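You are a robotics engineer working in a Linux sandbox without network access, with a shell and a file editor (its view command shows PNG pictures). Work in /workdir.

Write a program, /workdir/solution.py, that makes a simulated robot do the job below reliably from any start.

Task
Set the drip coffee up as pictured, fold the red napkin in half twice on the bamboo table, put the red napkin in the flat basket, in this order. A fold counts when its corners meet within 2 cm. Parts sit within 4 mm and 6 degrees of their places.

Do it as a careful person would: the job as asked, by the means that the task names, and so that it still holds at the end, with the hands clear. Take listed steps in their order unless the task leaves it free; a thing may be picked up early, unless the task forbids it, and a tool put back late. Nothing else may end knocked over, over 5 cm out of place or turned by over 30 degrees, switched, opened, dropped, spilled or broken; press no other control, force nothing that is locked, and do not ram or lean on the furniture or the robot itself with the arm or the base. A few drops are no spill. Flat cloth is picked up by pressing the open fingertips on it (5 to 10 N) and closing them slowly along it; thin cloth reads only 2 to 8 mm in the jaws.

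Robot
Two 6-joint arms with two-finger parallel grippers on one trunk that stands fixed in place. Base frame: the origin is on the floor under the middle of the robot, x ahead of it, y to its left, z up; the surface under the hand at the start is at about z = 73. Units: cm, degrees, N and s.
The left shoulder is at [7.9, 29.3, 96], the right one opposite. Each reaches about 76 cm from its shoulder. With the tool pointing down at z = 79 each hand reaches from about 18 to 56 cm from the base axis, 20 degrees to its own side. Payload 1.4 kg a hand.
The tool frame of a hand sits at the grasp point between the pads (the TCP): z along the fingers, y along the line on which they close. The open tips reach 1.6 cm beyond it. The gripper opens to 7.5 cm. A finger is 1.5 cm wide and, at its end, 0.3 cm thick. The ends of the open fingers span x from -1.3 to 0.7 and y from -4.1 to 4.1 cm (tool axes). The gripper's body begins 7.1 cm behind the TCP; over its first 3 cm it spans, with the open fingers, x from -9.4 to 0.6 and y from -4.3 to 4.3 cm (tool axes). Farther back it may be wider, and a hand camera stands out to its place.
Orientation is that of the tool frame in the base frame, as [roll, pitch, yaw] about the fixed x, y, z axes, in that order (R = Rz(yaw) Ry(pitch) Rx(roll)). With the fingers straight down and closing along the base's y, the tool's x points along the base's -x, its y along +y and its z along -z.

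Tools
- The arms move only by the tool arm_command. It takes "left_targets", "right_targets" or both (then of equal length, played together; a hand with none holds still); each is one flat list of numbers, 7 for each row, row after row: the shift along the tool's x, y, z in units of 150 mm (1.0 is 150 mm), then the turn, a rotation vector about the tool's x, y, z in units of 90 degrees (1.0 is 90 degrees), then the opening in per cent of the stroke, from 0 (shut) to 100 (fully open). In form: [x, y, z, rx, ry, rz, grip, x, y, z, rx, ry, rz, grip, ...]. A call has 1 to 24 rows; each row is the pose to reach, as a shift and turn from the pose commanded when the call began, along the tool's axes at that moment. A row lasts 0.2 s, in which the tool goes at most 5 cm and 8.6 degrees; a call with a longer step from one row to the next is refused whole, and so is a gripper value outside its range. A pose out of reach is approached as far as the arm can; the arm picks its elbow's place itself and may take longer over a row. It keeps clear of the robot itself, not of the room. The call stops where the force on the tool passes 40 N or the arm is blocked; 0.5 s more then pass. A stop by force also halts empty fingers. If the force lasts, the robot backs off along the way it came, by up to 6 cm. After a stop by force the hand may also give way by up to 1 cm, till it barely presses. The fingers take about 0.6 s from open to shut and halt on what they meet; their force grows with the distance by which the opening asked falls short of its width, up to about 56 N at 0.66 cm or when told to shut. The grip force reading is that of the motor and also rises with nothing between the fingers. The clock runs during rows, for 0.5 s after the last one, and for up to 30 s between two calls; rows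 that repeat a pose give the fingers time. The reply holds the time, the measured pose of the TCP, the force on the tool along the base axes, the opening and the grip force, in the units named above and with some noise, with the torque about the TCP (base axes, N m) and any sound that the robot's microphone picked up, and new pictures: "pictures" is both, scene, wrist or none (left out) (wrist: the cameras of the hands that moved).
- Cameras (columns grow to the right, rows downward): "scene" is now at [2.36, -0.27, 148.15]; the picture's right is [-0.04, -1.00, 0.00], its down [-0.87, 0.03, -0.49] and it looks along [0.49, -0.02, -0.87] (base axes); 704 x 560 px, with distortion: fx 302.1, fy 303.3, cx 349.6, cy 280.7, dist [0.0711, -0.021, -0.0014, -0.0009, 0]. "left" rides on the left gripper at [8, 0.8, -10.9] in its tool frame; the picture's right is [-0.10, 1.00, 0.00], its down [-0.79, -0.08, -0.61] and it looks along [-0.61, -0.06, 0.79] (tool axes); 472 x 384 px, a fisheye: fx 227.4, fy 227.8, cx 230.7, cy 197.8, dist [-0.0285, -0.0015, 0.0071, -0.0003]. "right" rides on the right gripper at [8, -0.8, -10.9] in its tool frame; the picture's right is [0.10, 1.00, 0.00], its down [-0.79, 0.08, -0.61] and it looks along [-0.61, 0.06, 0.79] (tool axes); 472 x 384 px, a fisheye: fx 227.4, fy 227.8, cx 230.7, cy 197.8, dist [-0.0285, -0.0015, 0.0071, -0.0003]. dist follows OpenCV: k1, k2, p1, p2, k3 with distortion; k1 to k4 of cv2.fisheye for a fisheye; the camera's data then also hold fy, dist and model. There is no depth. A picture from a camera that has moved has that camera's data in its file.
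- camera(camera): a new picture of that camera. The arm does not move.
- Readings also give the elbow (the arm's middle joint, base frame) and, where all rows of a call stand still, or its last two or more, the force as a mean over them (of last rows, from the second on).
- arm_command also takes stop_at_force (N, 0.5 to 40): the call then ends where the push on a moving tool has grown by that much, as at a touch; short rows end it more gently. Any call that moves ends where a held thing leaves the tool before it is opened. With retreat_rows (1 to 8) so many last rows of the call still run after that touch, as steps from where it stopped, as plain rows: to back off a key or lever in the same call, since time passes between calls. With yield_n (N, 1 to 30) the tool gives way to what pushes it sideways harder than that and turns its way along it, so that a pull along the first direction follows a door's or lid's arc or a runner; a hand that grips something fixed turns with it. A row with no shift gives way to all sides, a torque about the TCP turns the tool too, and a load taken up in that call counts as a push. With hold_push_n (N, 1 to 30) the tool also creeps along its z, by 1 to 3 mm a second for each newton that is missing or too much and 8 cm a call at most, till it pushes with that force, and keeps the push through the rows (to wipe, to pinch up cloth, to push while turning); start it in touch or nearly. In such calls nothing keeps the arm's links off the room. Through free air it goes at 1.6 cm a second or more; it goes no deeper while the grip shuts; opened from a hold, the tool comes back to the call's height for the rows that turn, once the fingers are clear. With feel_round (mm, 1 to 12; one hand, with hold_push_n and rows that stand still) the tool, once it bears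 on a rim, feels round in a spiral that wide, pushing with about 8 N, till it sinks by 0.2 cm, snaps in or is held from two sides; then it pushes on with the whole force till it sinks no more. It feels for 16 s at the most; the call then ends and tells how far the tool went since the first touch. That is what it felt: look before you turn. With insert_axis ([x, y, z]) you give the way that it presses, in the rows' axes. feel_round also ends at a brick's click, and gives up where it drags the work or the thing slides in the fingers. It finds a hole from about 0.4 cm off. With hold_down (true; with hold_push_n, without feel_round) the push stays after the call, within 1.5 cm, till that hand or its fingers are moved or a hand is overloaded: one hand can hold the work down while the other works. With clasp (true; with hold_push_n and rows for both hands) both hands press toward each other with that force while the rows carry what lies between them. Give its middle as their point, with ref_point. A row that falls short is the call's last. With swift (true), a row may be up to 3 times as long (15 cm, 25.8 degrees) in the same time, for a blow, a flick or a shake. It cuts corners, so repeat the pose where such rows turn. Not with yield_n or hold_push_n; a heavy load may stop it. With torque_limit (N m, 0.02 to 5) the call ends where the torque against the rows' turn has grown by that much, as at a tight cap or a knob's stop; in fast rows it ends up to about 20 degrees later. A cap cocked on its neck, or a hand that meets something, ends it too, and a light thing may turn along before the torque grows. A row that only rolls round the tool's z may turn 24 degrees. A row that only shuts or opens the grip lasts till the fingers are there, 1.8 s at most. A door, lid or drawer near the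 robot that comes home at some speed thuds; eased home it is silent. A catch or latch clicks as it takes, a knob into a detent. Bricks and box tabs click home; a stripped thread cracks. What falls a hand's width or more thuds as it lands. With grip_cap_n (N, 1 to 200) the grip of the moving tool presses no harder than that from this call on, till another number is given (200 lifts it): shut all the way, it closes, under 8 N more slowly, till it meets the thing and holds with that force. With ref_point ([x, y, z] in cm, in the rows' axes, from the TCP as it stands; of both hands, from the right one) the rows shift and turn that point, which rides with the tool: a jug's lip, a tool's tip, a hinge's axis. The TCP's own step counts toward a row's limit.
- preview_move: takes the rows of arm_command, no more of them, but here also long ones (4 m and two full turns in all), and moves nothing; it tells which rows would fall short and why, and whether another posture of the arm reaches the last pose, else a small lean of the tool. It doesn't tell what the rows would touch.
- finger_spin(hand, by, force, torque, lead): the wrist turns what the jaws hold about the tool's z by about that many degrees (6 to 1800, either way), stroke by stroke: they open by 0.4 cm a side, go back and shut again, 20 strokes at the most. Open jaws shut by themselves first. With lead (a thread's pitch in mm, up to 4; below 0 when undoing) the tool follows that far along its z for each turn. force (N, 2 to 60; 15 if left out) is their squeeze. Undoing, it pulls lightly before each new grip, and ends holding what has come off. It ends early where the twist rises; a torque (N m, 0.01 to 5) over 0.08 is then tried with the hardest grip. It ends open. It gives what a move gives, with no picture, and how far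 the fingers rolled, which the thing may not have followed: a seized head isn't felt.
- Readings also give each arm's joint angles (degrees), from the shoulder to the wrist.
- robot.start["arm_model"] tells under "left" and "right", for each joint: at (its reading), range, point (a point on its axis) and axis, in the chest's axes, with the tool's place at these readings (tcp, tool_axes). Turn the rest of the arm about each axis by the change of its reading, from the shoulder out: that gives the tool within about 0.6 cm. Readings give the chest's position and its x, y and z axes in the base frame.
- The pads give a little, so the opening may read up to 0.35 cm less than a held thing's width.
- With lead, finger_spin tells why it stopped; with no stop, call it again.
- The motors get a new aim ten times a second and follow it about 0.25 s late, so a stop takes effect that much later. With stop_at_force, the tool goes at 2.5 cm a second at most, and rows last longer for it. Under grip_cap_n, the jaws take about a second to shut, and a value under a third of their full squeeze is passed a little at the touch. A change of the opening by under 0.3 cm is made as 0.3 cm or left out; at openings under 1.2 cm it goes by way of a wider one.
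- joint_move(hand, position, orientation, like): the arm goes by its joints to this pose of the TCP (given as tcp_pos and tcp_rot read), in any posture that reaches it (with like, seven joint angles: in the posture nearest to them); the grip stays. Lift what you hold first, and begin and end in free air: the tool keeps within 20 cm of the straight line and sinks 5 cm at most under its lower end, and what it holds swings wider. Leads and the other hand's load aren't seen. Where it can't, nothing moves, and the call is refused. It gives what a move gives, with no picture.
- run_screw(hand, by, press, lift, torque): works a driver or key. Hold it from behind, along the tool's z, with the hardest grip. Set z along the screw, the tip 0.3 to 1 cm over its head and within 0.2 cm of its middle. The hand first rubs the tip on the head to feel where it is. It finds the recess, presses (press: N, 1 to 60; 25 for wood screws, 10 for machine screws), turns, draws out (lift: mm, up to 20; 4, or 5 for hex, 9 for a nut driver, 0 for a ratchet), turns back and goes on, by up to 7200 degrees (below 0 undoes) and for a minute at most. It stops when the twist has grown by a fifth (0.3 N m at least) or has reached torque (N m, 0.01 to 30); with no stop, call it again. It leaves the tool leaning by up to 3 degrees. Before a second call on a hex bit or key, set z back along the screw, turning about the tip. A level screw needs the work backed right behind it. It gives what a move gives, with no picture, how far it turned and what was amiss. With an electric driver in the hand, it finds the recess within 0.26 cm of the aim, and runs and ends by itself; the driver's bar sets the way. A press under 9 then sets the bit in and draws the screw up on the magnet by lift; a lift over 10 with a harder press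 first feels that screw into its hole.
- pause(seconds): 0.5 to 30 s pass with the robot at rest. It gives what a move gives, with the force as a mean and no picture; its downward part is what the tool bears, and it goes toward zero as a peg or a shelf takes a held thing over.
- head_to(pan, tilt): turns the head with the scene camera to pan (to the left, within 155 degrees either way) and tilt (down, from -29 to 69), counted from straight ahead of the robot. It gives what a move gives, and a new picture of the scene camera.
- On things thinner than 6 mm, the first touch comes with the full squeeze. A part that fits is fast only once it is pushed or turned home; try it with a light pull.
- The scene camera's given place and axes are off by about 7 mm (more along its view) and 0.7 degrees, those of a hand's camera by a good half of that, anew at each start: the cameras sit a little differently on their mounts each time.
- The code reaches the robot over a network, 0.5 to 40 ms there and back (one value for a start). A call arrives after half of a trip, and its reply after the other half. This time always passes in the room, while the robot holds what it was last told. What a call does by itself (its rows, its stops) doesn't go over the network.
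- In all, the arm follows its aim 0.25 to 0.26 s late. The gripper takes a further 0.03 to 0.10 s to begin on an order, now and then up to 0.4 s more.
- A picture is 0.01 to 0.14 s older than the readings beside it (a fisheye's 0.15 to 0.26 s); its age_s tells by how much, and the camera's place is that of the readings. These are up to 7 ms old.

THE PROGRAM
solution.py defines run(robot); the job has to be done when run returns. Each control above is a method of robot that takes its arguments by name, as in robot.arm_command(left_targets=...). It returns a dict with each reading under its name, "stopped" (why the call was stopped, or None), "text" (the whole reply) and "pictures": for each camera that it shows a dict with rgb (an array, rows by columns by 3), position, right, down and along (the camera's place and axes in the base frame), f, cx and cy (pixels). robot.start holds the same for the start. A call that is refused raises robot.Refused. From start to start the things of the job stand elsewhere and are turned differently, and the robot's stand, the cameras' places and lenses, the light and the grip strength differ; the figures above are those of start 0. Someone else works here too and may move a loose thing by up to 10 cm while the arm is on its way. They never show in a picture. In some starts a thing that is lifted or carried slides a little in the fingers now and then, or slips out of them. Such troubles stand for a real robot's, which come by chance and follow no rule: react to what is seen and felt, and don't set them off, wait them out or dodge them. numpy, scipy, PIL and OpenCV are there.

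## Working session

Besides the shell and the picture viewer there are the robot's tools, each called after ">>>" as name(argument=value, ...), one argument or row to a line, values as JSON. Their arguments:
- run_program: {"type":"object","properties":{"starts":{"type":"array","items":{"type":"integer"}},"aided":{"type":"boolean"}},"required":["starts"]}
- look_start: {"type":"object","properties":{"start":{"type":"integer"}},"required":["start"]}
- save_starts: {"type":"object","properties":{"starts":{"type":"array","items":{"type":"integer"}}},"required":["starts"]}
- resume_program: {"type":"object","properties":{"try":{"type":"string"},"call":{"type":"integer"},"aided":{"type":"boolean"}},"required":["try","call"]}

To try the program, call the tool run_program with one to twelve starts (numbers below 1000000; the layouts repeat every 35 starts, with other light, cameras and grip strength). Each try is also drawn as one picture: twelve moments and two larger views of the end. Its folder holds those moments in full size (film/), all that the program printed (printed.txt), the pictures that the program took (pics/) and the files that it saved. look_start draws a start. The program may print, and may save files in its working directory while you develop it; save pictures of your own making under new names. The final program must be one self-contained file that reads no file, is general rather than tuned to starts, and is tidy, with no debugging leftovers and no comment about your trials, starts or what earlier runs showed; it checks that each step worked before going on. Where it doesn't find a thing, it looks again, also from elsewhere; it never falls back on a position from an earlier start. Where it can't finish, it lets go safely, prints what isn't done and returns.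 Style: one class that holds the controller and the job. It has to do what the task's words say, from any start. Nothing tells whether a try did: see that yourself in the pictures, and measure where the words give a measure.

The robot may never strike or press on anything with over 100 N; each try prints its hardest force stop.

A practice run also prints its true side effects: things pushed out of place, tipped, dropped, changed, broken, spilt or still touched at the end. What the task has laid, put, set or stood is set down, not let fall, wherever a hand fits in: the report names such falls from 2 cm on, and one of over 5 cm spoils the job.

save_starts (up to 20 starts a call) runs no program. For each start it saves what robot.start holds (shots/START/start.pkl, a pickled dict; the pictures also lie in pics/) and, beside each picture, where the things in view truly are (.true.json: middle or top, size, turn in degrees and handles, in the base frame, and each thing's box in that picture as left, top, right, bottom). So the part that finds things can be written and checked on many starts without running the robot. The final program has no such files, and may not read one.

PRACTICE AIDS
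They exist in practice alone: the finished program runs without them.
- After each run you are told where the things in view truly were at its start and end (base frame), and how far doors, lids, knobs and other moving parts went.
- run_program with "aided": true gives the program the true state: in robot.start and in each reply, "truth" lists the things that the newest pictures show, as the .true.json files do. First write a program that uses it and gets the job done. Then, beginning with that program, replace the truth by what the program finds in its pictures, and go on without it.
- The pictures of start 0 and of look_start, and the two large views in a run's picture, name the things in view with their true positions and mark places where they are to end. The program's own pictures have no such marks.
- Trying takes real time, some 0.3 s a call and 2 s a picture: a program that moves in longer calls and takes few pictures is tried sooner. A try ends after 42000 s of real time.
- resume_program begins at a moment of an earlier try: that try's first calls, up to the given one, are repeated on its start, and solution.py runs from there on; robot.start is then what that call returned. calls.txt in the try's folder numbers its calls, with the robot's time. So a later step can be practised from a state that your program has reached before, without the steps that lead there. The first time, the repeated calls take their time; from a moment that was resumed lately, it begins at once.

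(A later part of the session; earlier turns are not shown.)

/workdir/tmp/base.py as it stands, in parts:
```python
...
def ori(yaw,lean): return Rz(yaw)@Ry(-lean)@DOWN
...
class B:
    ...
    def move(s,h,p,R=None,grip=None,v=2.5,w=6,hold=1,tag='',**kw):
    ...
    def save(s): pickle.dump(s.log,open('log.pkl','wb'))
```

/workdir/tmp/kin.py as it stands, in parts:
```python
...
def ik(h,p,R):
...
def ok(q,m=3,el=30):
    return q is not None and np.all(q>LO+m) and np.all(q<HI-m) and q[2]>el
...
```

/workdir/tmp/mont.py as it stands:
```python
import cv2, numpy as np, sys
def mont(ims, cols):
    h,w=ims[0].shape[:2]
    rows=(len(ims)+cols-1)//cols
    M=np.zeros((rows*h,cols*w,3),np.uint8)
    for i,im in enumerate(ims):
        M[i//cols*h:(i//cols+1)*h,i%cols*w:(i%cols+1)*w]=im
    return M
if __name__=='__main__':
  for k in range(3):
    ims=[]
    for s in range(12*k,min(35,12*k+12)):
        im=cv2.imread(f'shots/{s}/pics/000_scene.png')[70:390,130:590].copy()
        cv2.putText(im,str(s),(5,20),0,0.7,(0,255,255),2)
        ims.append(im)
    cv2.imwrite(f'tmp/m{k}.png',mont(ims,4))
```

```bash
cd /workdir; ls runs/003_start0 runs/003_start0/pics | head -70 | tr '\n' ' '; head -c 1200 runs/003_start0/printed.txt; cat > tmp/show.py <<'E'
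import sys,pickle,cv2,numpy as np
sys.path.insert(0,'/workdir/tmp')
from mont import mont
L=pickle.load(open(sys.argv[1]+'/log.pkl','rb'))
cols=int(sys.argv[2]); sc=float(sys.argv[3]); ims=[]
for tag,r,c in L:
    for cam,p in (r.get('pictures') or {}).items():
        if f'{tag}:{cam}' in sys.argv[4:] or (tag in sys.argv[4:] and cam!='scene'):
            im=cv2.resize(p['rgb'][...,::-1],None,fx=sc,fy=sc,interpolation=cv2.INTER_CUBIC); cv2.putText(im,tag,(5,20),0,.6,(0,255,255),1); ims.append(im)
cv2.imwrite('/workdir/tmp/a.png',mont(ims,cols))
E
python3 tmp/show.py runs/003_start0 2 2 card1 card2 'coffee server' 'small tumbler'
```

```text
runs/003_start0: calls.txt film film.png log.pkl pics printed.txt solution.py  runs/003_start0/pics: 000_left.json 000_left.png 000_right.json 000_right.png 000_scene.json 000_scene.png 004_scene.json 004_scene.png 005_right.json 005_right.png 006_right.json 006_right.png 008_right.json 008_right.png 009_right.json 009_right.png 010_right.json 010_right.png 012_right.json 012_right.png 013_right.json 013_right.png 014_right.json 014_right.png 016_right.json 016_right.png 017_right.json 017_right.png 017_scene.json 017_scene.png 018_right.json 018_right.png 019_right.json 019_right.png 019_scene.json 019_scene.png <class 'list'> [{'name': 'coffee server', 'centre': [54.8, -5.6, 73.9], 'size': [17.0, 13.6, 1.9], 'yaw': -92.0, 'tilt': 0, 'foot_top_z': [73.0, 74.9]}, {'name': 'small tumbler', 'centre': [38.6, 1.0, 76.9], 'size': [5.6, 5.6, 7.8], 'yaw': -78.0, 'tilt': 0, 'foot_top_z': [73.0, 80.8]}, {'name': 'phin cup', 'centre
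['Refused', 'start']
parkL left t 3.2 cmd [25 42 98] err [ 0.01  0.   -0.06] rot [ 0.36 -0.02 -0.1 ] F [-0.3, 0.1, 0.4] gap 7.52 0.0 
parkR right t 6.3 cmd [ 25 -42  98] err [0.   0.04 0.  ] rot [-0.29 -0.3   0.1 ] F [-0.9, 0.6, -0.1] gap 7.52 0.1 
dict_keys(['stopped', 'text', 'taken', 'truth', 'pictures'])
taken
card1 right t 10.7 cmd [46.8 -8.6 96. ] err [ 0.04 -0.01  0.18] rot [ 0.53 -0.31 -0.03] F [-1.1, 0.0, -0.2] gap 7.52 0.1 
card2 right t 12.8 cmd [56.8 -8.6 92. ] err [-0.03  0.21  0.42] rot [ 0.3  -0.35  0.19] F [-1.0, 0.9, 0.0] gap 7.52 0.0 
coffee server right t 14.8 cmd [52.8 -5.6 86. ] err [ 0.   -0.12  0.16] rot [ 0.02 -0.31 -0.34] F [-1.5, -0.6, -0.1] gap 7.52 0.1 
small tumbler right t 17.4 cmd [38.6  1.  86. ] err [ 0.17 -0.07  0.18] rot [ 0.26 -0.44 -0.1 ] F [-0.3, 0.6, -0.1] gap 7.52 0.0 
phin cup right t 19.7 cmd [31.9 -9.8 86. ] err [-0.05  0.09 -0.0
```

View /workdir/tmp/a.png

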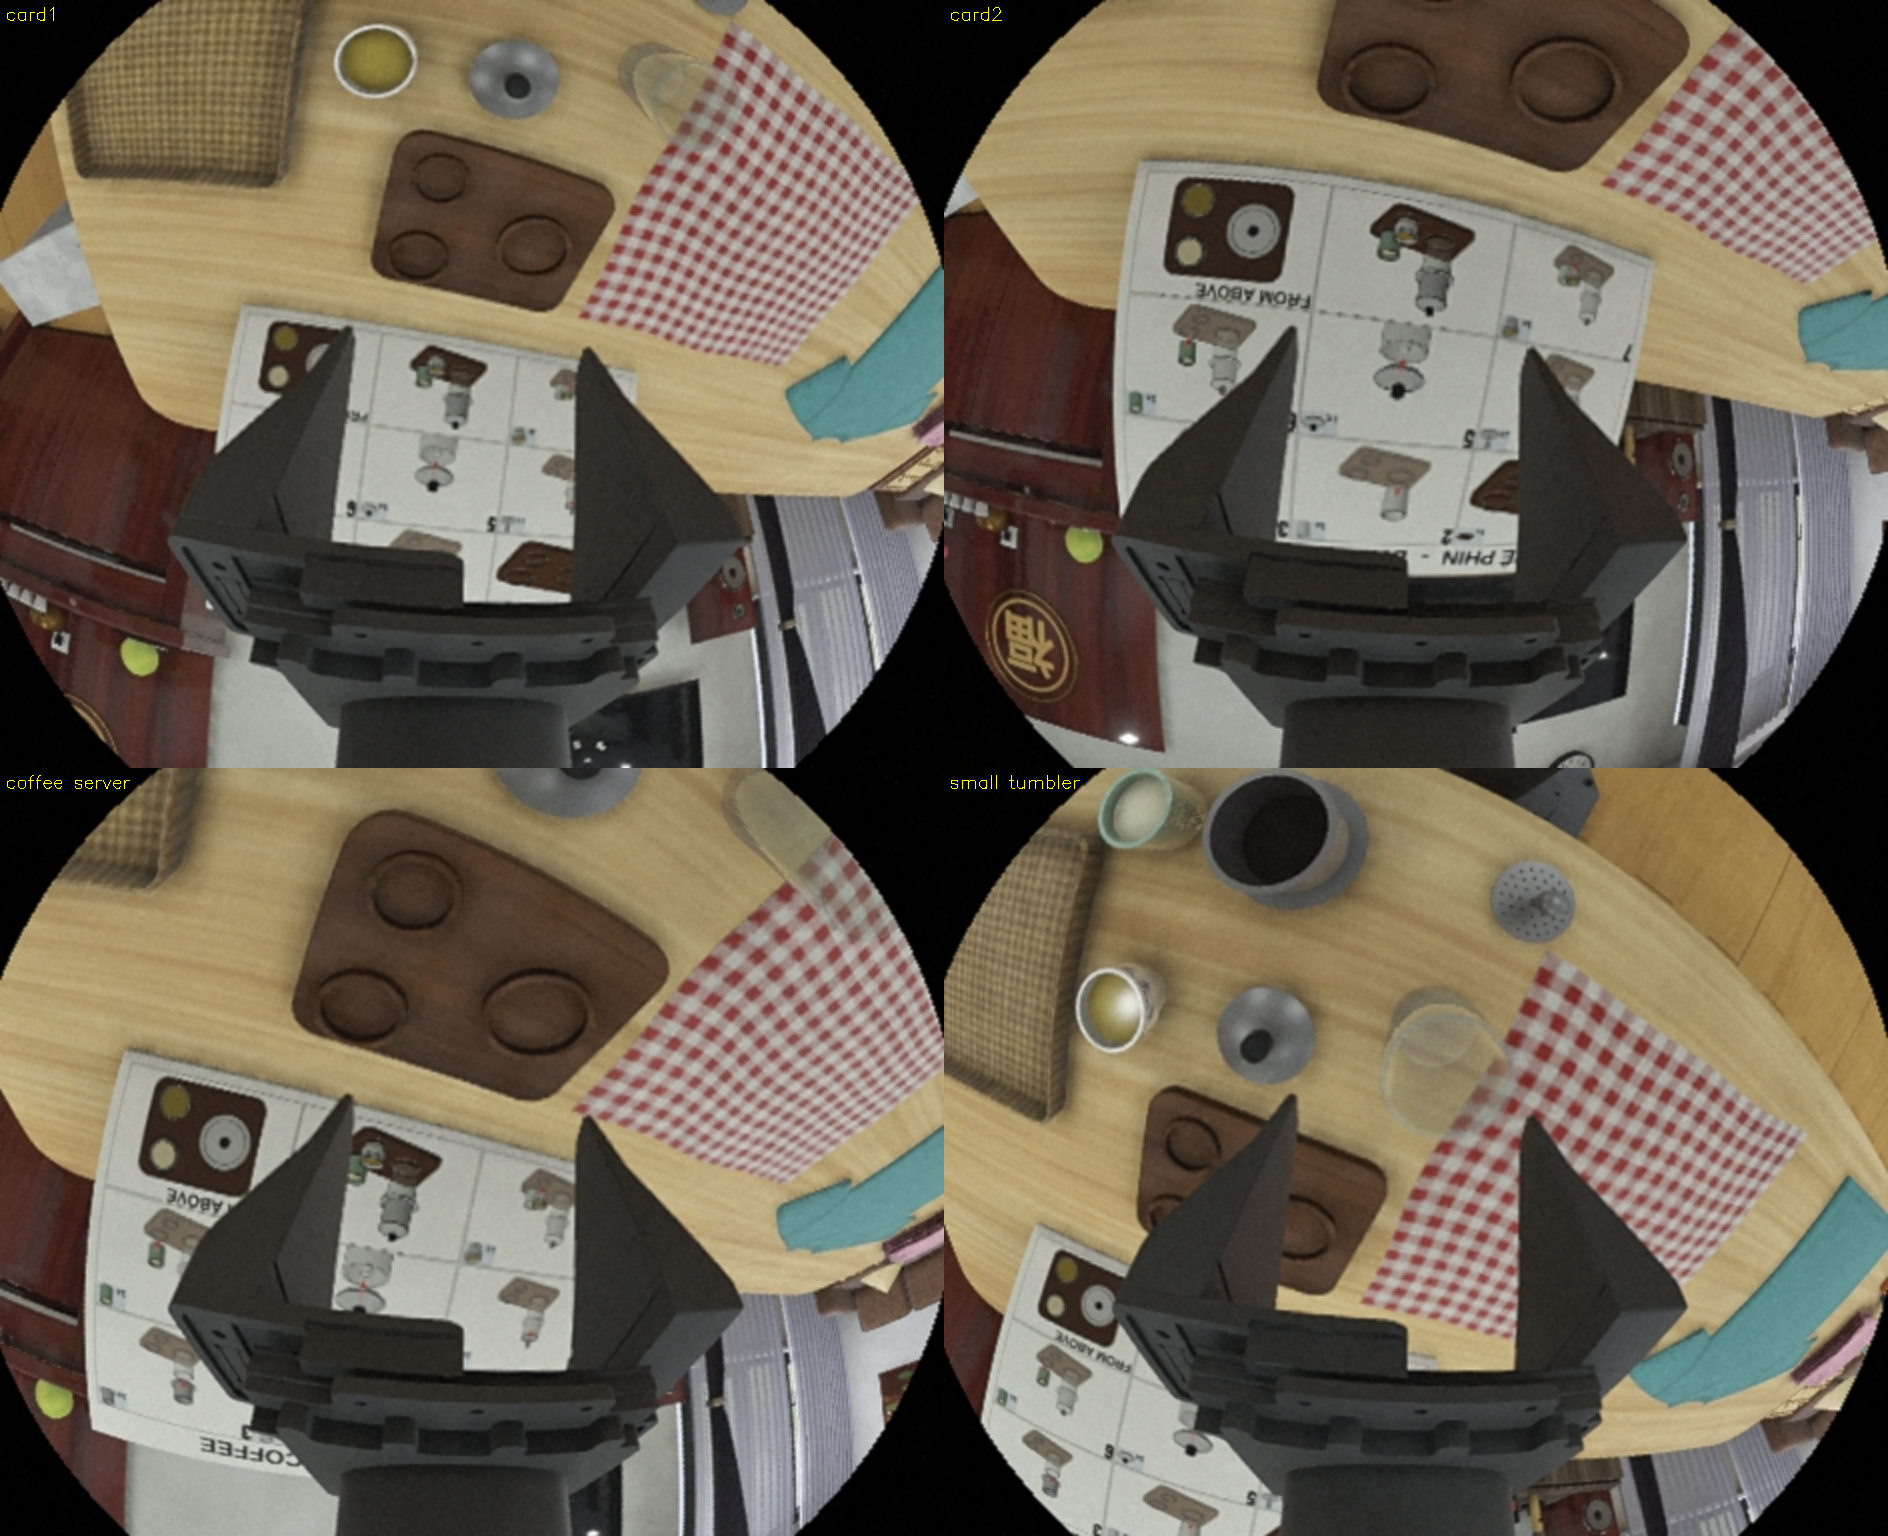

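```bash
cd /workdir; python3 - <<'E'
import pickle,cv2,numpy as np,sys
sys.path.insert(0,'tmp')
from mont import mont
L=pickle.load(open('runs/003_start0/log.pkl','rb'))
D={t:r for t,r,c in L}
def crop(t,x0,y0,w,h,cam='right',out=(600,450)):
    im=D[t]['pictures'][cam]['rgb'][y0:y0+h,x0:x0+w,::-1]
    return cv2.resize(im[::-1,::-1],out,interpolation=cv2.INTER_CUBIC)
ims=[crop('card2',80,75,280,210)]
for t in ['phin cup','phin press','phin lid','milk pot','small tea cup']:
    ims.append(crop(t,130,40,220,165))
cv2.imwrite('tmp/a.png',mont(ims,3))
E
```

```text
(no output)
```

View /workdir/tmp/a.png

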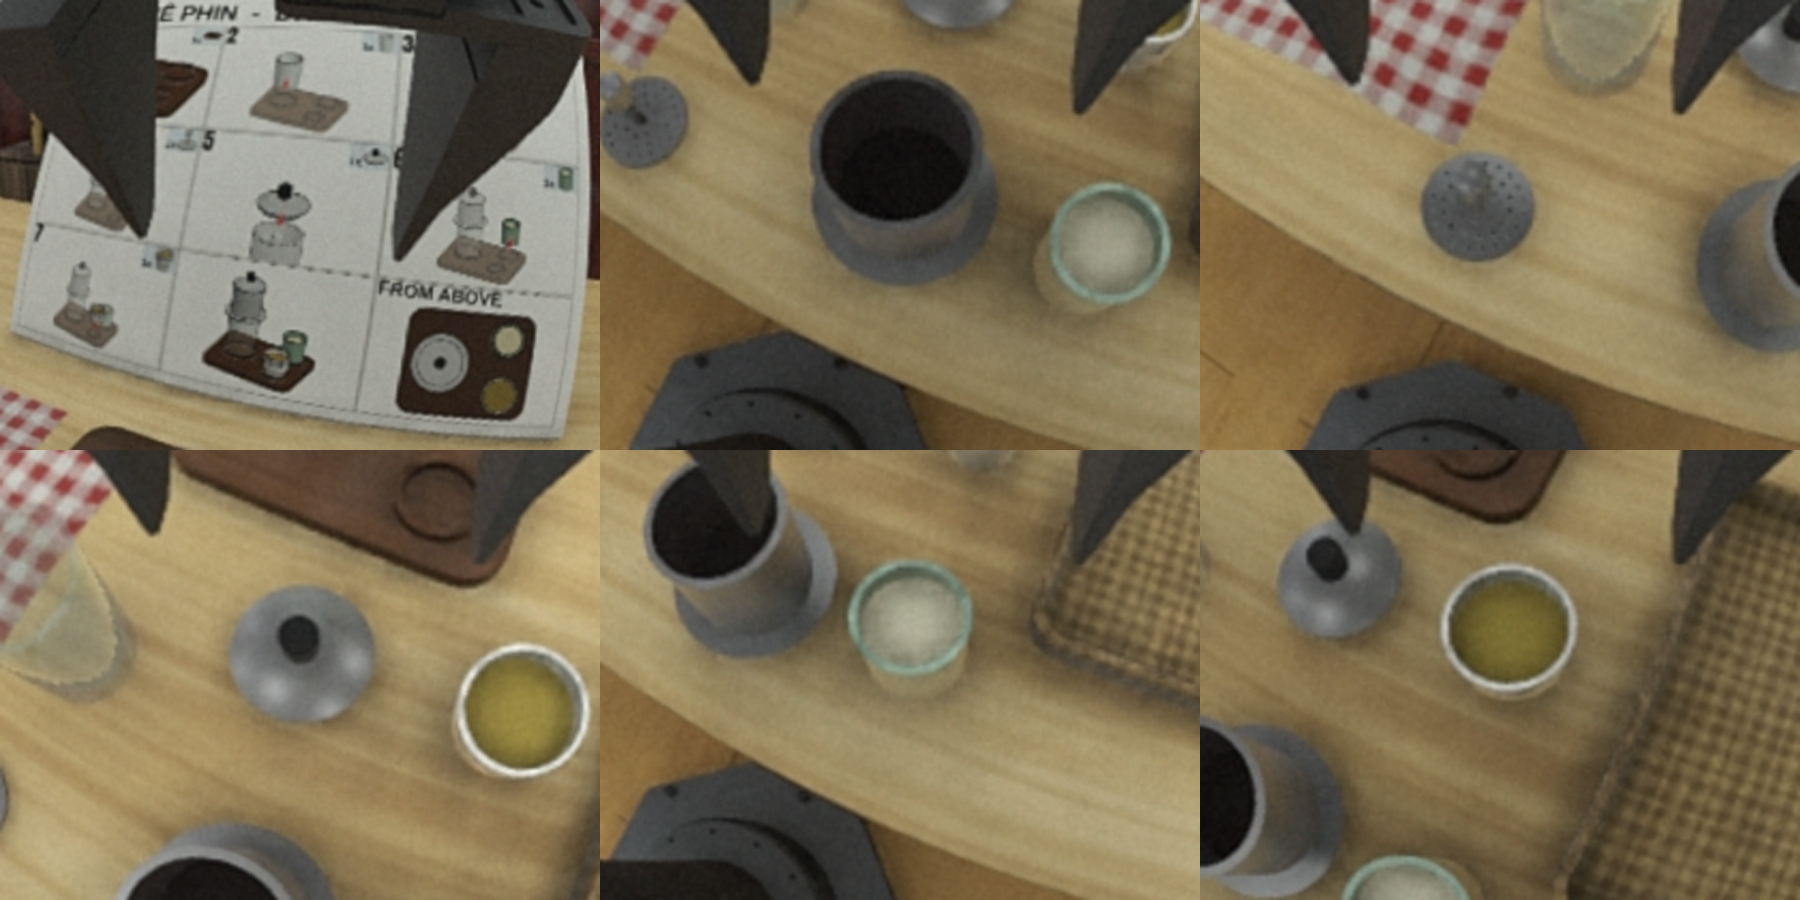

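```bash
cd /workdir; cat > tmp/cam.py <<'E'
import numpy as np, cv2
from scipy.spatial.transform import Rotation as Ro
def campose(p): 
    R=np.array([p['right'],p['down'],p['along']],float).T
    u,_,vt=np.linalg.svd(R); return np.array(p['position'],float),u@vt
def proj(p,X,pose=None):
    t,R=pose or campose(p)
    c=(np.asarray(X,float)-t)@R; x,y,z=c[...,0],c[...,1],c[...,2]; k=p['dist']
    if p['model']=='fisheye':
        r=np.hypot(x,y)+1e-9; th=np.arctan2(r,z); t2=th*th
        s=th*(1+t2*(k[0]+t2*(k[1]+t2*(k[2]+t2*k[3]))))/r; u,v=x*s,y*s
    else:
        x=x/z;y=y/z;r2=x*x+y*y;s=1+r2*(k[0]+r2*(k[1]+r2*k[4]))
        u=x*s+2*k[2]*x*y+k[3]*(r2+2*x*x); v=y*s+k[2]*(r2+2*y*y)+2*k[3]*x*y
    return np.stack([u*p['f']+p['cx'],v*p['fy']+p['cy']],-1)
def circ(c,r,z,n=60):
    a=np.linspace(0,2*np.pi,n,endpoint=False); return np.c_[c[0]+r*np.cos(a),c[1]+r*np.sin(a),np.full(n,z)]
def draw(im,uv,sc,col=(0,255,0),closed=True):
    cv2.polylines(im,[np.round(((uv+.5)*sc-.5)*16).astype(np.int32)],closed,col,1,cv2.LINE_AA,4)
def rect(c,sx,sy,yaw,z,n=20):
    a=np.radians(yaw);R=np.array([[np.cos(a),-np.sin(a)],[np.sin(a),np.cos(a)]])
    P=np.array([[1,1],[-1,1],[-1,-1],[1,-1],[1,1]])*[sx/2,sy/2]
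    Q=np.concatenate([np.linspace(P[i],P[i+1],n) for i in range(4)])@R.T+c[:2]
    return np.c_[Q,np.full(len(Q),z)]
def overlay(p,T,sc=2,pose=None):
    im=cv2.resize(p['rgb'][...,::-1],None,fx=sc,fy=sc,interpolation=cv2.INTER_CUBIC)
    for n,r,z in [('small tumbler',2.8,80.8),('phin cup',2.7,79.1),('phin press',2.28,73.1),('phin lid',2.88,73.4),('milk pot',2.08,77.6),('small tea cup',2.33,77.2)]:
        if n in T: draw(im,proj(p,circ(T[n]['centre'],r,z),pose),sc)
    s=T['coffee server'];draw(im,proj(p,rect(s['centre'],17,13.6,s['yaw'],74.2),pose),sc)
    s=T['flat basket'];draw(im,proj(p,rect(s['centre'],20,20,s['yaw'],75.4),pose),sc)
    return im
E
python3 - <<'E'
import pickle,cv2,numpy as np,sys,json
sys.path.insert(0,'/workdir/tmp')
from mont import mont
from cam import *
ims=[]
for s in [0,1,2,3,4,5]:
    S=pickle.load(open(f'/workdir/shots/{s}/start.pkl','rb'))
    T={t['name']:t for c in ['scene','right'] for t in json.load(open(f'/workdir/shots/{s}/pics/000_{c}.true.json'))['things']}
    im=overlay(S['pictures']['right'],T,1.3)
    for t in json.load(open(f'/workdir/shots/{s}/pics/000_right.true.json'))['things']:
        if 'box' in t: b=(np.array(t['box'])*1.3).astype(int); cv2.rectangle(im,tuple(b[:2]),tuple(b[2:]),(255,0,255))
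    ims.append(im[:380])
cv2.imwrite('/workdir/tmp/a.png',mont(ims,3))
E
```

```text
(no output)
```

View /workdir/tmp/a.png

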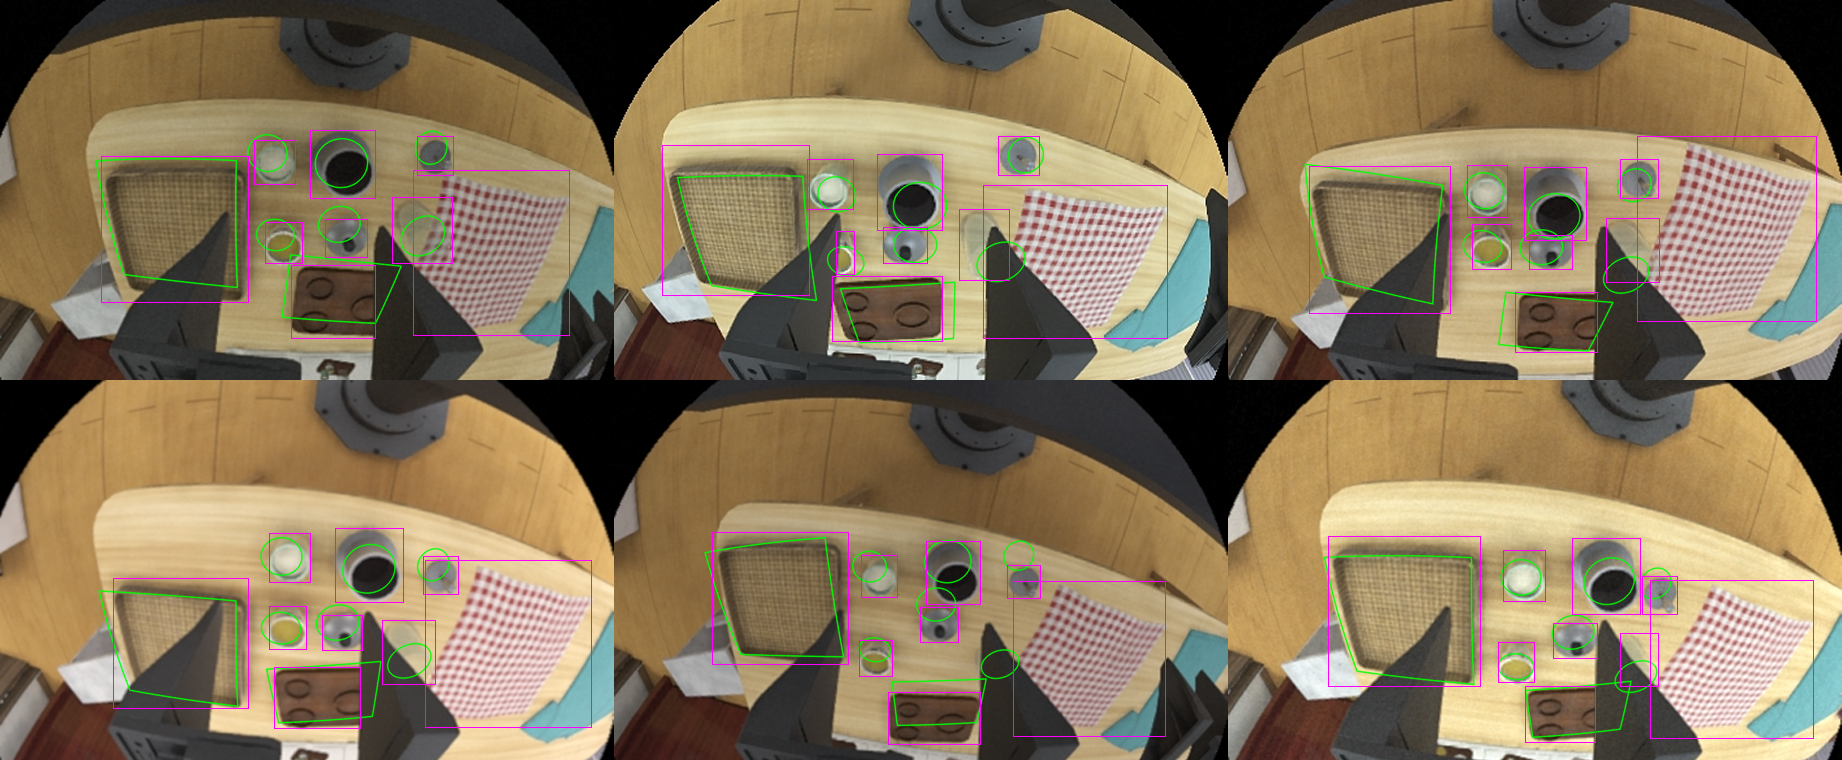

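```bash
cd /workdir; (cat tmp/base.py; sed -n '/^T0=/,/^def ori/p' tmp/kin.py; cat <<'E'
def run(robot):
    b=B(robot)
    b.move('left',[25,42,98],ori(30,0),tag='parkL',v=4,w=8)
    b.move('right',[25,-42,98],ori(-30,0),tag='parkR',v=4,w=8)
    r=b.cam('scene','scene')
    T=b.truth
    S=np.array(T['coffee server']['centre']); C=np.array(T['phin lid']['centre'])
    rng=np.random.default_rng(int(S[0]*10))
    for h,N in (('right',26),('left',12)):
        k=0
        while k<N:
            p=np.array([C[0]+rng.uniform(-12,10),C[1]+rng.uniform(-12,12)+(8 if h=='left' else 0),rng.uniform(88,97)])
            yaw=rng.uniform(-30,100)*(1 if h=='right' else -1); lean=rng.uniform(-15,35)
            if not ok(ik(h,p,ori(yaw,lean))): continue
            b.move(h,p,ori(yaw,lean),tag=f'{h}{k}',pictures='wrist',hold=3,v=4,w=8); k+=1
        if h=='right':
            x0=T['bamboo table']['top'][0]-34.5
            if x0>33:
                for n in ['phin press','phin cup','milk pot']:
                    c=T[n]['centre']
                    b.move(h,[x0-4,c[1],90],ori(0,40),tag='up',v=4,w=8)
                    b.move(h,[x0-2,c[1],77],ori(0,40),tag='side '+n,pictures='wrist',hold=3,v=4,w=8)
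                b.move(h,[x0-4,c[1],92],ori(0,20),tag='up',v=4,w=8)
            b.move('right',[25,-42,98],ori(-30,0),tag='parkR',v=4,w=8)
    b.save()
E
) > solution.py
```

```text
(no output)
```

>>> run_program(
  starts=[18,0],
  aided=true,
)

```text
start 18: the program ran to its end; ended at 127 s after 49 calls; force stops 0; side effects: none; picture: runs/004_start18/film.png
truly, at the start (base frame, cm): coffee server middle [67.1, -9.7, 73.9], turned -75.0 degrees; small tumbler middle [52.4, -0.4, 76.9], turned -139.0 degrees; phin cup middle [42.0, -9.7, 76.0], turned -89.0 degrees; phin press middle [40.5, 0.9, 75.0], turned -58.0 degrees; phin lid middle [51.8, -11.1, 74.5], turned -95.0 degrees; milk pot middle [39.5, -18.1, 75.3], turned 2.0 degrees; small tea cup middle [53.3, -18.3, 75.1], turned -87.0 degrees; red napkin middle [58.6, 22.0, 73.0], its own corners [[42.1, 36.9, 73.1], [43.8, 6.6, 73.1], [74.1, 7.7, 73.1], [72.4, 37.9, 73.1]], 100% lying open; bamboo table top [70.0, 36.5, 73.0], turned -90.0 degrees; guest basket top [51.7, -33.4, 73.4], turned -88.0 degrees; flat basket middle [51.7, -33.4, 74.2], turned -88.0 degrees
truly, at the end (base frame, cm): coffee server middle [67.1, -9.7, 73.9], turned -75.0 degrees; small tumbler middle [52.4, -0.4, 76.9], turned -139.0 degrees; phin cup middle [42.0, -9.7, 76.0], turned -89.0 degrees; phin press middle [40.5, 0.9, 75.0], turned -58.0 degrees; phin lid middle [51.8, -11.1, 74.5], turned -95.0 degrees; milk pot middle [39.5, -18.1, 75.3], turned 2.0 degrees; small tea cup middle [53.3, -18.3, 75.1], turned -87.0 degrees; red napkin middle [58.6, 22.0, 73.0], its own corners [[42.1, 36.9, 73.1], [43.8, 6.6, 73.1], [74.1, 7.7, 73.1], [72.4, 37.9, 73.1]], 100% lying open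; bamboo table top [70.0, 36.5, 73.0], turned -90.0 degrees; guest basket top [51.7, -33.4, 73.4], turned -88.0 degrees; flat basket middle [51.7, -33.4, 74.2], turned -88.0 degrees
0.22] F [1.4, -0.4, 0.5] gap 7.51 0.1 
up right t 85.7 cmd [31.5  0.9 90. ] err [-0.02  0.02  0.02] rot [0.08 0.1  0.26] F [-0.4, -0.5, 0.3] gap 7.51 0.1 
side phin press right t 87.6 cmd [33.5  0.9 77. ] err [0.01 0.03 0.12] rot [ 0.23 -0.3  -0.01] F [0.6, 0.2, 0.2] gap 7.51 0.1 
up right t 89.4 cmd [31.5 -9.7 90. ] err [ 0.27  0.08 -0.2 ] rot [ 0.08 -0.3  -0.04] F [-0.5, 0.7, -0.7] gap 7.51 0.1 
side phin cup right t 91.3 cmd [33.5 -9.7 77. ] err [ 0.06  0.17 -0.01] rot [ 0.23 -0.3  -0.01] F [0.0, -0.3, -0.3] gap 7.51 0.0 
up right t 92.8 cmd [ 31.5 -18.1  90. ] err [ 0.03  0.12 -0.33] rot [-0.23  0.2   0.11] F [0.4, -0.1, -0.8] gap 7.51 0.2 
side milk pot right t 94.7 cmd [ 33.5 -18.1  77. ] err [0.28 0.12 0.19] rot [ 0.23 -0.5  -0.01] F [-0.3, 0.0, 0.7] gap 7.51 0.1 
up right t 96.4 cmd [ 31.5 -18.1  92. ] err [0.05 0.16 0.08] rot [-0.19  0.3   0.03] F [-1.0, -0.3, -0.5] gap 7.51 0.0 
parkR right t 98.6 cmd [ 25 -42  98] err [ 0.08  0.23 -0.16] rot [-0.04  0.14 -0.1 ] F [-2.4, 1.0, -0.9] gap 7.51 0.0 
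left0 left t 102.9 cmd [41.22 -2.14 88.38] err [0.03 0.03 0.19] rot [-0.03 -0.26  0.15] F [-0.5, 1.1, 0.1] gap 7.51 0.1 
left1 left t 105.7 cmd [46.09  1.49 91.77] err [-0.06 -0.11  0.2 ] rot [-0.11 -0.31 -0.55] F [-0.9, 0.1, -0.1] gap 7.51 0.0 
left2 left t 107.6 cmd [52.25  5.53 90.05] err [-0.01 -0.07  0.08] rot [-0.19 -0.13 -0.26] F [0.3, -1.1, 0.8] gap 7.51 0.1 
left3 left t 109.5 cmd [50.6   1.39 89.44] err [0.16 0.16 0.18] rot [-0.05 -0.08  0.22] F [-1.2, 1.5, 0.2] gap 7.51 0.1 
left4 left t 111.0 cmd [53.29  5.94 88.97] err [ 0.02  0.1  -0.33] rot [ 0.21  0.27 -0.12] F [1.9, -0.7, 0.2] gap 7.51 0.1 
left5 left t 113.2 cmd [42.31  7.52 88.03] err [0.13 0.16 0.2 ] rot [ 0.05 -0.25  0.19] F [-0.5, 0.6, -0.3] gap 7.51 0.0 
left6 left t 115.5 cmd [48.31  3.41 93.22] err [-0.1   0.08 -0.38] rot [ 0.19  0.61 -0.21] F [0.3, 0.4, -0.6] gap 7.51 0.1 
left7 left t 118.0 cmd [43.66  6.23 90.52] err [-0.07  0.04  0.07] rot [-0.01 -0.12  0.06] F [-0.1, 0.9, -0.4] gap 7.51 0.1 
left8 left t 120.0 cmd [53.16  8.87 88.1 ] err [ 0.15 -0.18  0.24] rot [-0.14 -0.23 -0.32] F [-0.3, 0.0, 0.0] gap 7.51 0.1 
left9 left t 122.1 cmd [48.94 -6.31 94.78] err [-0.07  0.09  0.34] rot [-0.02 -0.29  0.15] F [-0.6, 0.2, -0.5] gap 7.51 0.1 
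left10 left t 125.1 cmd [40.44 -5.26 94.93] err [0.04 0.11 0.11] rot [-0.17 -0.13 -0.21] F [0.0, 0.2, -0.2] gap 7.51 0.0 
left11 left t 127.0 cmd [41.04  6.79 92.93] err [ 0.1  -0.04 -0.25] rot [0.02 0.3  0.11] F [0.3, 0.2, -0.1] gap 7.51 0.0

start 0: the program ran to its end; ended at 105 s after 42 calls; force stops 0; side effects: none; picture: runs/004_start0/film.png
truly, at the start (base frame, cm): coffee server middle [54.8, -5.6, 73.9], turned -92.0 degrees; small tumbler middle [38.6, 1.0, 76.9], turned -78.0 degrees; phin cup middle [31.9, -9.8, 76.0], turned -90.0 degrees; phin press middle [29.8, 2.6, 75.0], turned -76.0 degrees; phin lid middle [42.6, -7.6, 74.5], turned -97.0 degrees; milk pot middle [32.0, -17.5, 75.3], turned -90.0 degrees; small tea cup middle [42.6, -16.1, 75.1], turned -94.0 degrees; red napkin middle [46.7, 19.9, 73.0], its own corners [[30.3, 34.8, 73.1], [31.8, 4.6, 73.1], [62.1, 5.6, 73.1], [60.6, 35.8, 73.1]], 100% lying open; bamboo table top [60.0, 36.5, 73.0], turned -90.0 degrees; guest basket top [43.6, -31.4, 73.4], turned -91.0 degrees; flat basket middle [43.6, -31.4, 74.2], turned -91.0 degrees
truly, at the end (base frame, cm): coffee server middle [54.8, -5.6, 73.9], turned -92.0 degrees; small tumbler middle [38.6, 1.0, 76.9], turned -78.0 degrees; phin cup middle [31.9, -9.8, 76.0], turned -90.0 degrees; phin press middle [29.8, 2.6, 75.0], turned -76.0 degrees; phin lid middle [42.6, -7.6, 74.5], turned -97.0 degrees; milk pot middle [32.0, -17.5, 75.3], turned -90.0 degrees; small tea cup middle [42.6, -16.1, 75.1], turned -94.0 degrees; red napkin middle [46.7, 19.9, 73.0], its own corners [[30.3, 34.8, 73.1], [31.8, 4.6, 73.1], [62.1, 5.6, 73.1], [60.6, 35.8, 73.1]], 100% lying open; guest basket top [43.6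, -31.4, 73.4], turned -91.0 degrees; flat basket middle [43.6, -31.4, 74.2], turned -91.0 degrees; coffee leaflet middle [77.1, -5.3, 86.3], turned -90.0 degrees
] gap 7.52 0.1 
right19 right t 53.4 cmd [46.5  -4.69 91.22] err [ 0.11 -0.11  0.2 ] rot [ 0.14 -0.1   0.01] F [0.8, 0.7, 0.2] gap 7.52 0.2 
right20 right t 55.5 cmd [ 46.14 -14.31  94.3 ] err [-0.06 -0.06 -0.13] rot [-0.11  0.1   0.03] F [0.2, 0.6, 0.6] gap 7.52 0.2 
right21 right t 57.9 cmd [30.75  0.53 92.4 ] err [-0.06  0.01  0.04] rot [0.28 0.02 0.35] F [0.1, -0.4, 0.0] gap 7.52 0.0 
right22 right t 60.9 cmd [37.97 -7.59 88.28] err [0.1  0.05 0.11] rot [-0.02 -0.21  0.09] F [-1.0, -0.8, -0.2] gap 7.52 0.1 
right23 right t 64.4 cmd [38.23 -7.08 94.19] err [-0.03  0.04 -0.26] rot [-0.2   0.54  0.23] F [-1.0, -0.4, 0.5] gap 7.52 0.0 
right24 right t 68.0 cmd [ 34.78 -18.38  91.63] err [ 0.04  0.01 -0.1 ] rot [-0.2   0.19  0.05] F [0.5, -0.3, 0.0] gap 7.52 0.0 
right25 right t 70.9 cmd [34.76 -5.52 91.11] err [ 0.06 -0.13  0.13] rot [ 0.18 -0.24  0.06] F [-0.2, -0.2, -0.2] gap 7.52 0.0 
parkR right t 73.7 cmd [ 25 -42  98] err [-0.11  0.05  0.  ] rot [ 0.09 -0.05 -0.  ] F [-0.7, 0.3, -1.3] gap 7.52 0.0 
left0 left t 77.0 cmd [34.32 -0.49 96.78] err [-0.02 -0.08  0.09] rot [-0.12 -0.11  0.31] F [-1.1, 0.8, 0.0] gap 7.52 0.0 
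left1 left t 78.9 cmd [43.93 -3.66 88.19] err [-0.03 -0.04  0.29] rot [ 0.13 -0.13 -0.18] F [-1.0, 0.6, -1.4] gap 7.52 0.0 
left2 left t 81.1 cmd [50.65  6.79 92.08] err [-0.12 -0.06 -0.18] rot [ 0.26  0.37 -0.23] F [0.1, -0.4, 0.1] gap 7.52 0.1 
left3 left t 83.2 cmd [43.55 -5.47 91.03] err [-0.09 -0.05  0.2 ] rot [-0.11  0.05 -0.03] F [0.0, 1.5, 0.4] gap 7.52 0.1 
left4 left t 86.6 cmd [42.93 -2.14 88.72] err [-0.04 -0.05 -0.01] rot [0.15 0.08 0.18] F [-1.1, 0.0, -0.6] gap 7.52 0.2 
left5 left t 88.4 cmd [ 35.01 -10.6   90.45] err [-0.1  -0.01  0.08] rot [-0.2  -0.08 -0.13] F [-0.2, -0.1, 1.1] gap 7.52 0.1 
left6 left t 91.1 cmd [49.89  8.42 95.53] err [ 0.04 -0.08  0.19] rot [-0.29 -0.26 -0.29] F [-0.3, 0.8, 0.8] gap 7.52 0.1 
left7 left t 93.0 cmd [39.39 -0.43 88.8 ] err [-0.13  0.13 -0.21] rot [0.37 0.16 0.15] F [0.7, -0.8, -0.3] gap 7.52 0.1 
left8 left t 95.0 cmd [34.74  3.68 88.5 ] err [ 0.01  0.04 -0.12] rot [ 0.09  0.04 -0.16] F [0.4, 0.0, 0.2] gap 7.52 0.1 
left9 left t 99.3 cmd [47.49 11.6  93.61] err [-0.01 -0.09  0.1 ] rot [-0.07 -0.29 -0.1 ] F [-1.8, 1.3, 0.2] gap 7.52 0.0 
left10 left t 101.7 cmd [33.47  9.44 96.98] err [ 0.03 -0.11 -0.03] rot [-0.02  0.1  -0.27] F [0.8, -1.1, -0.1] gap 7.52 0.1 
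left11 left t 104.6 cmd [33.39  4.03 90.81] err [ 0.   -0.    0.05] rot [ 0.03 -0.21 -0.22] F [-1.4, 0.9, 0.1] gap 7.52 0.1
```

```bash
cd /workdir; python3 - <<'E'
import pickle,cv2,numpy as np,sys
sys.path.insert(0,'tmp')
from mont import mont
L=pickle.load(open('runs/004_start18/log.pkl','rb'))
D={t:r for t,r,c in L}
def crop(t,x0,y0,w,h,cam='right',out=(900,600)):
    im=D[t]['pictures'][cam]['rgb'][y0:y0+h,x0:x0+w,::-1]
    return cv2.resize(im[::-1,::-1],out,interpolation=cv2.INTER_CUBIC)
ims=[]
for t in ['side phin press','side phin cup','side milk pot']:
    ims.append(crop(t,100,90,270,180))
ims.append(cv2.resize(D['scene']['pictures']['scene']['rgb'][150:330,230:500,::-1],(900,600),interpolation=cv2.INTER_CUBIC))
cv2.imwrite('tmp/a.png',mont(ims,2))
E
```

```text
(no output)
```

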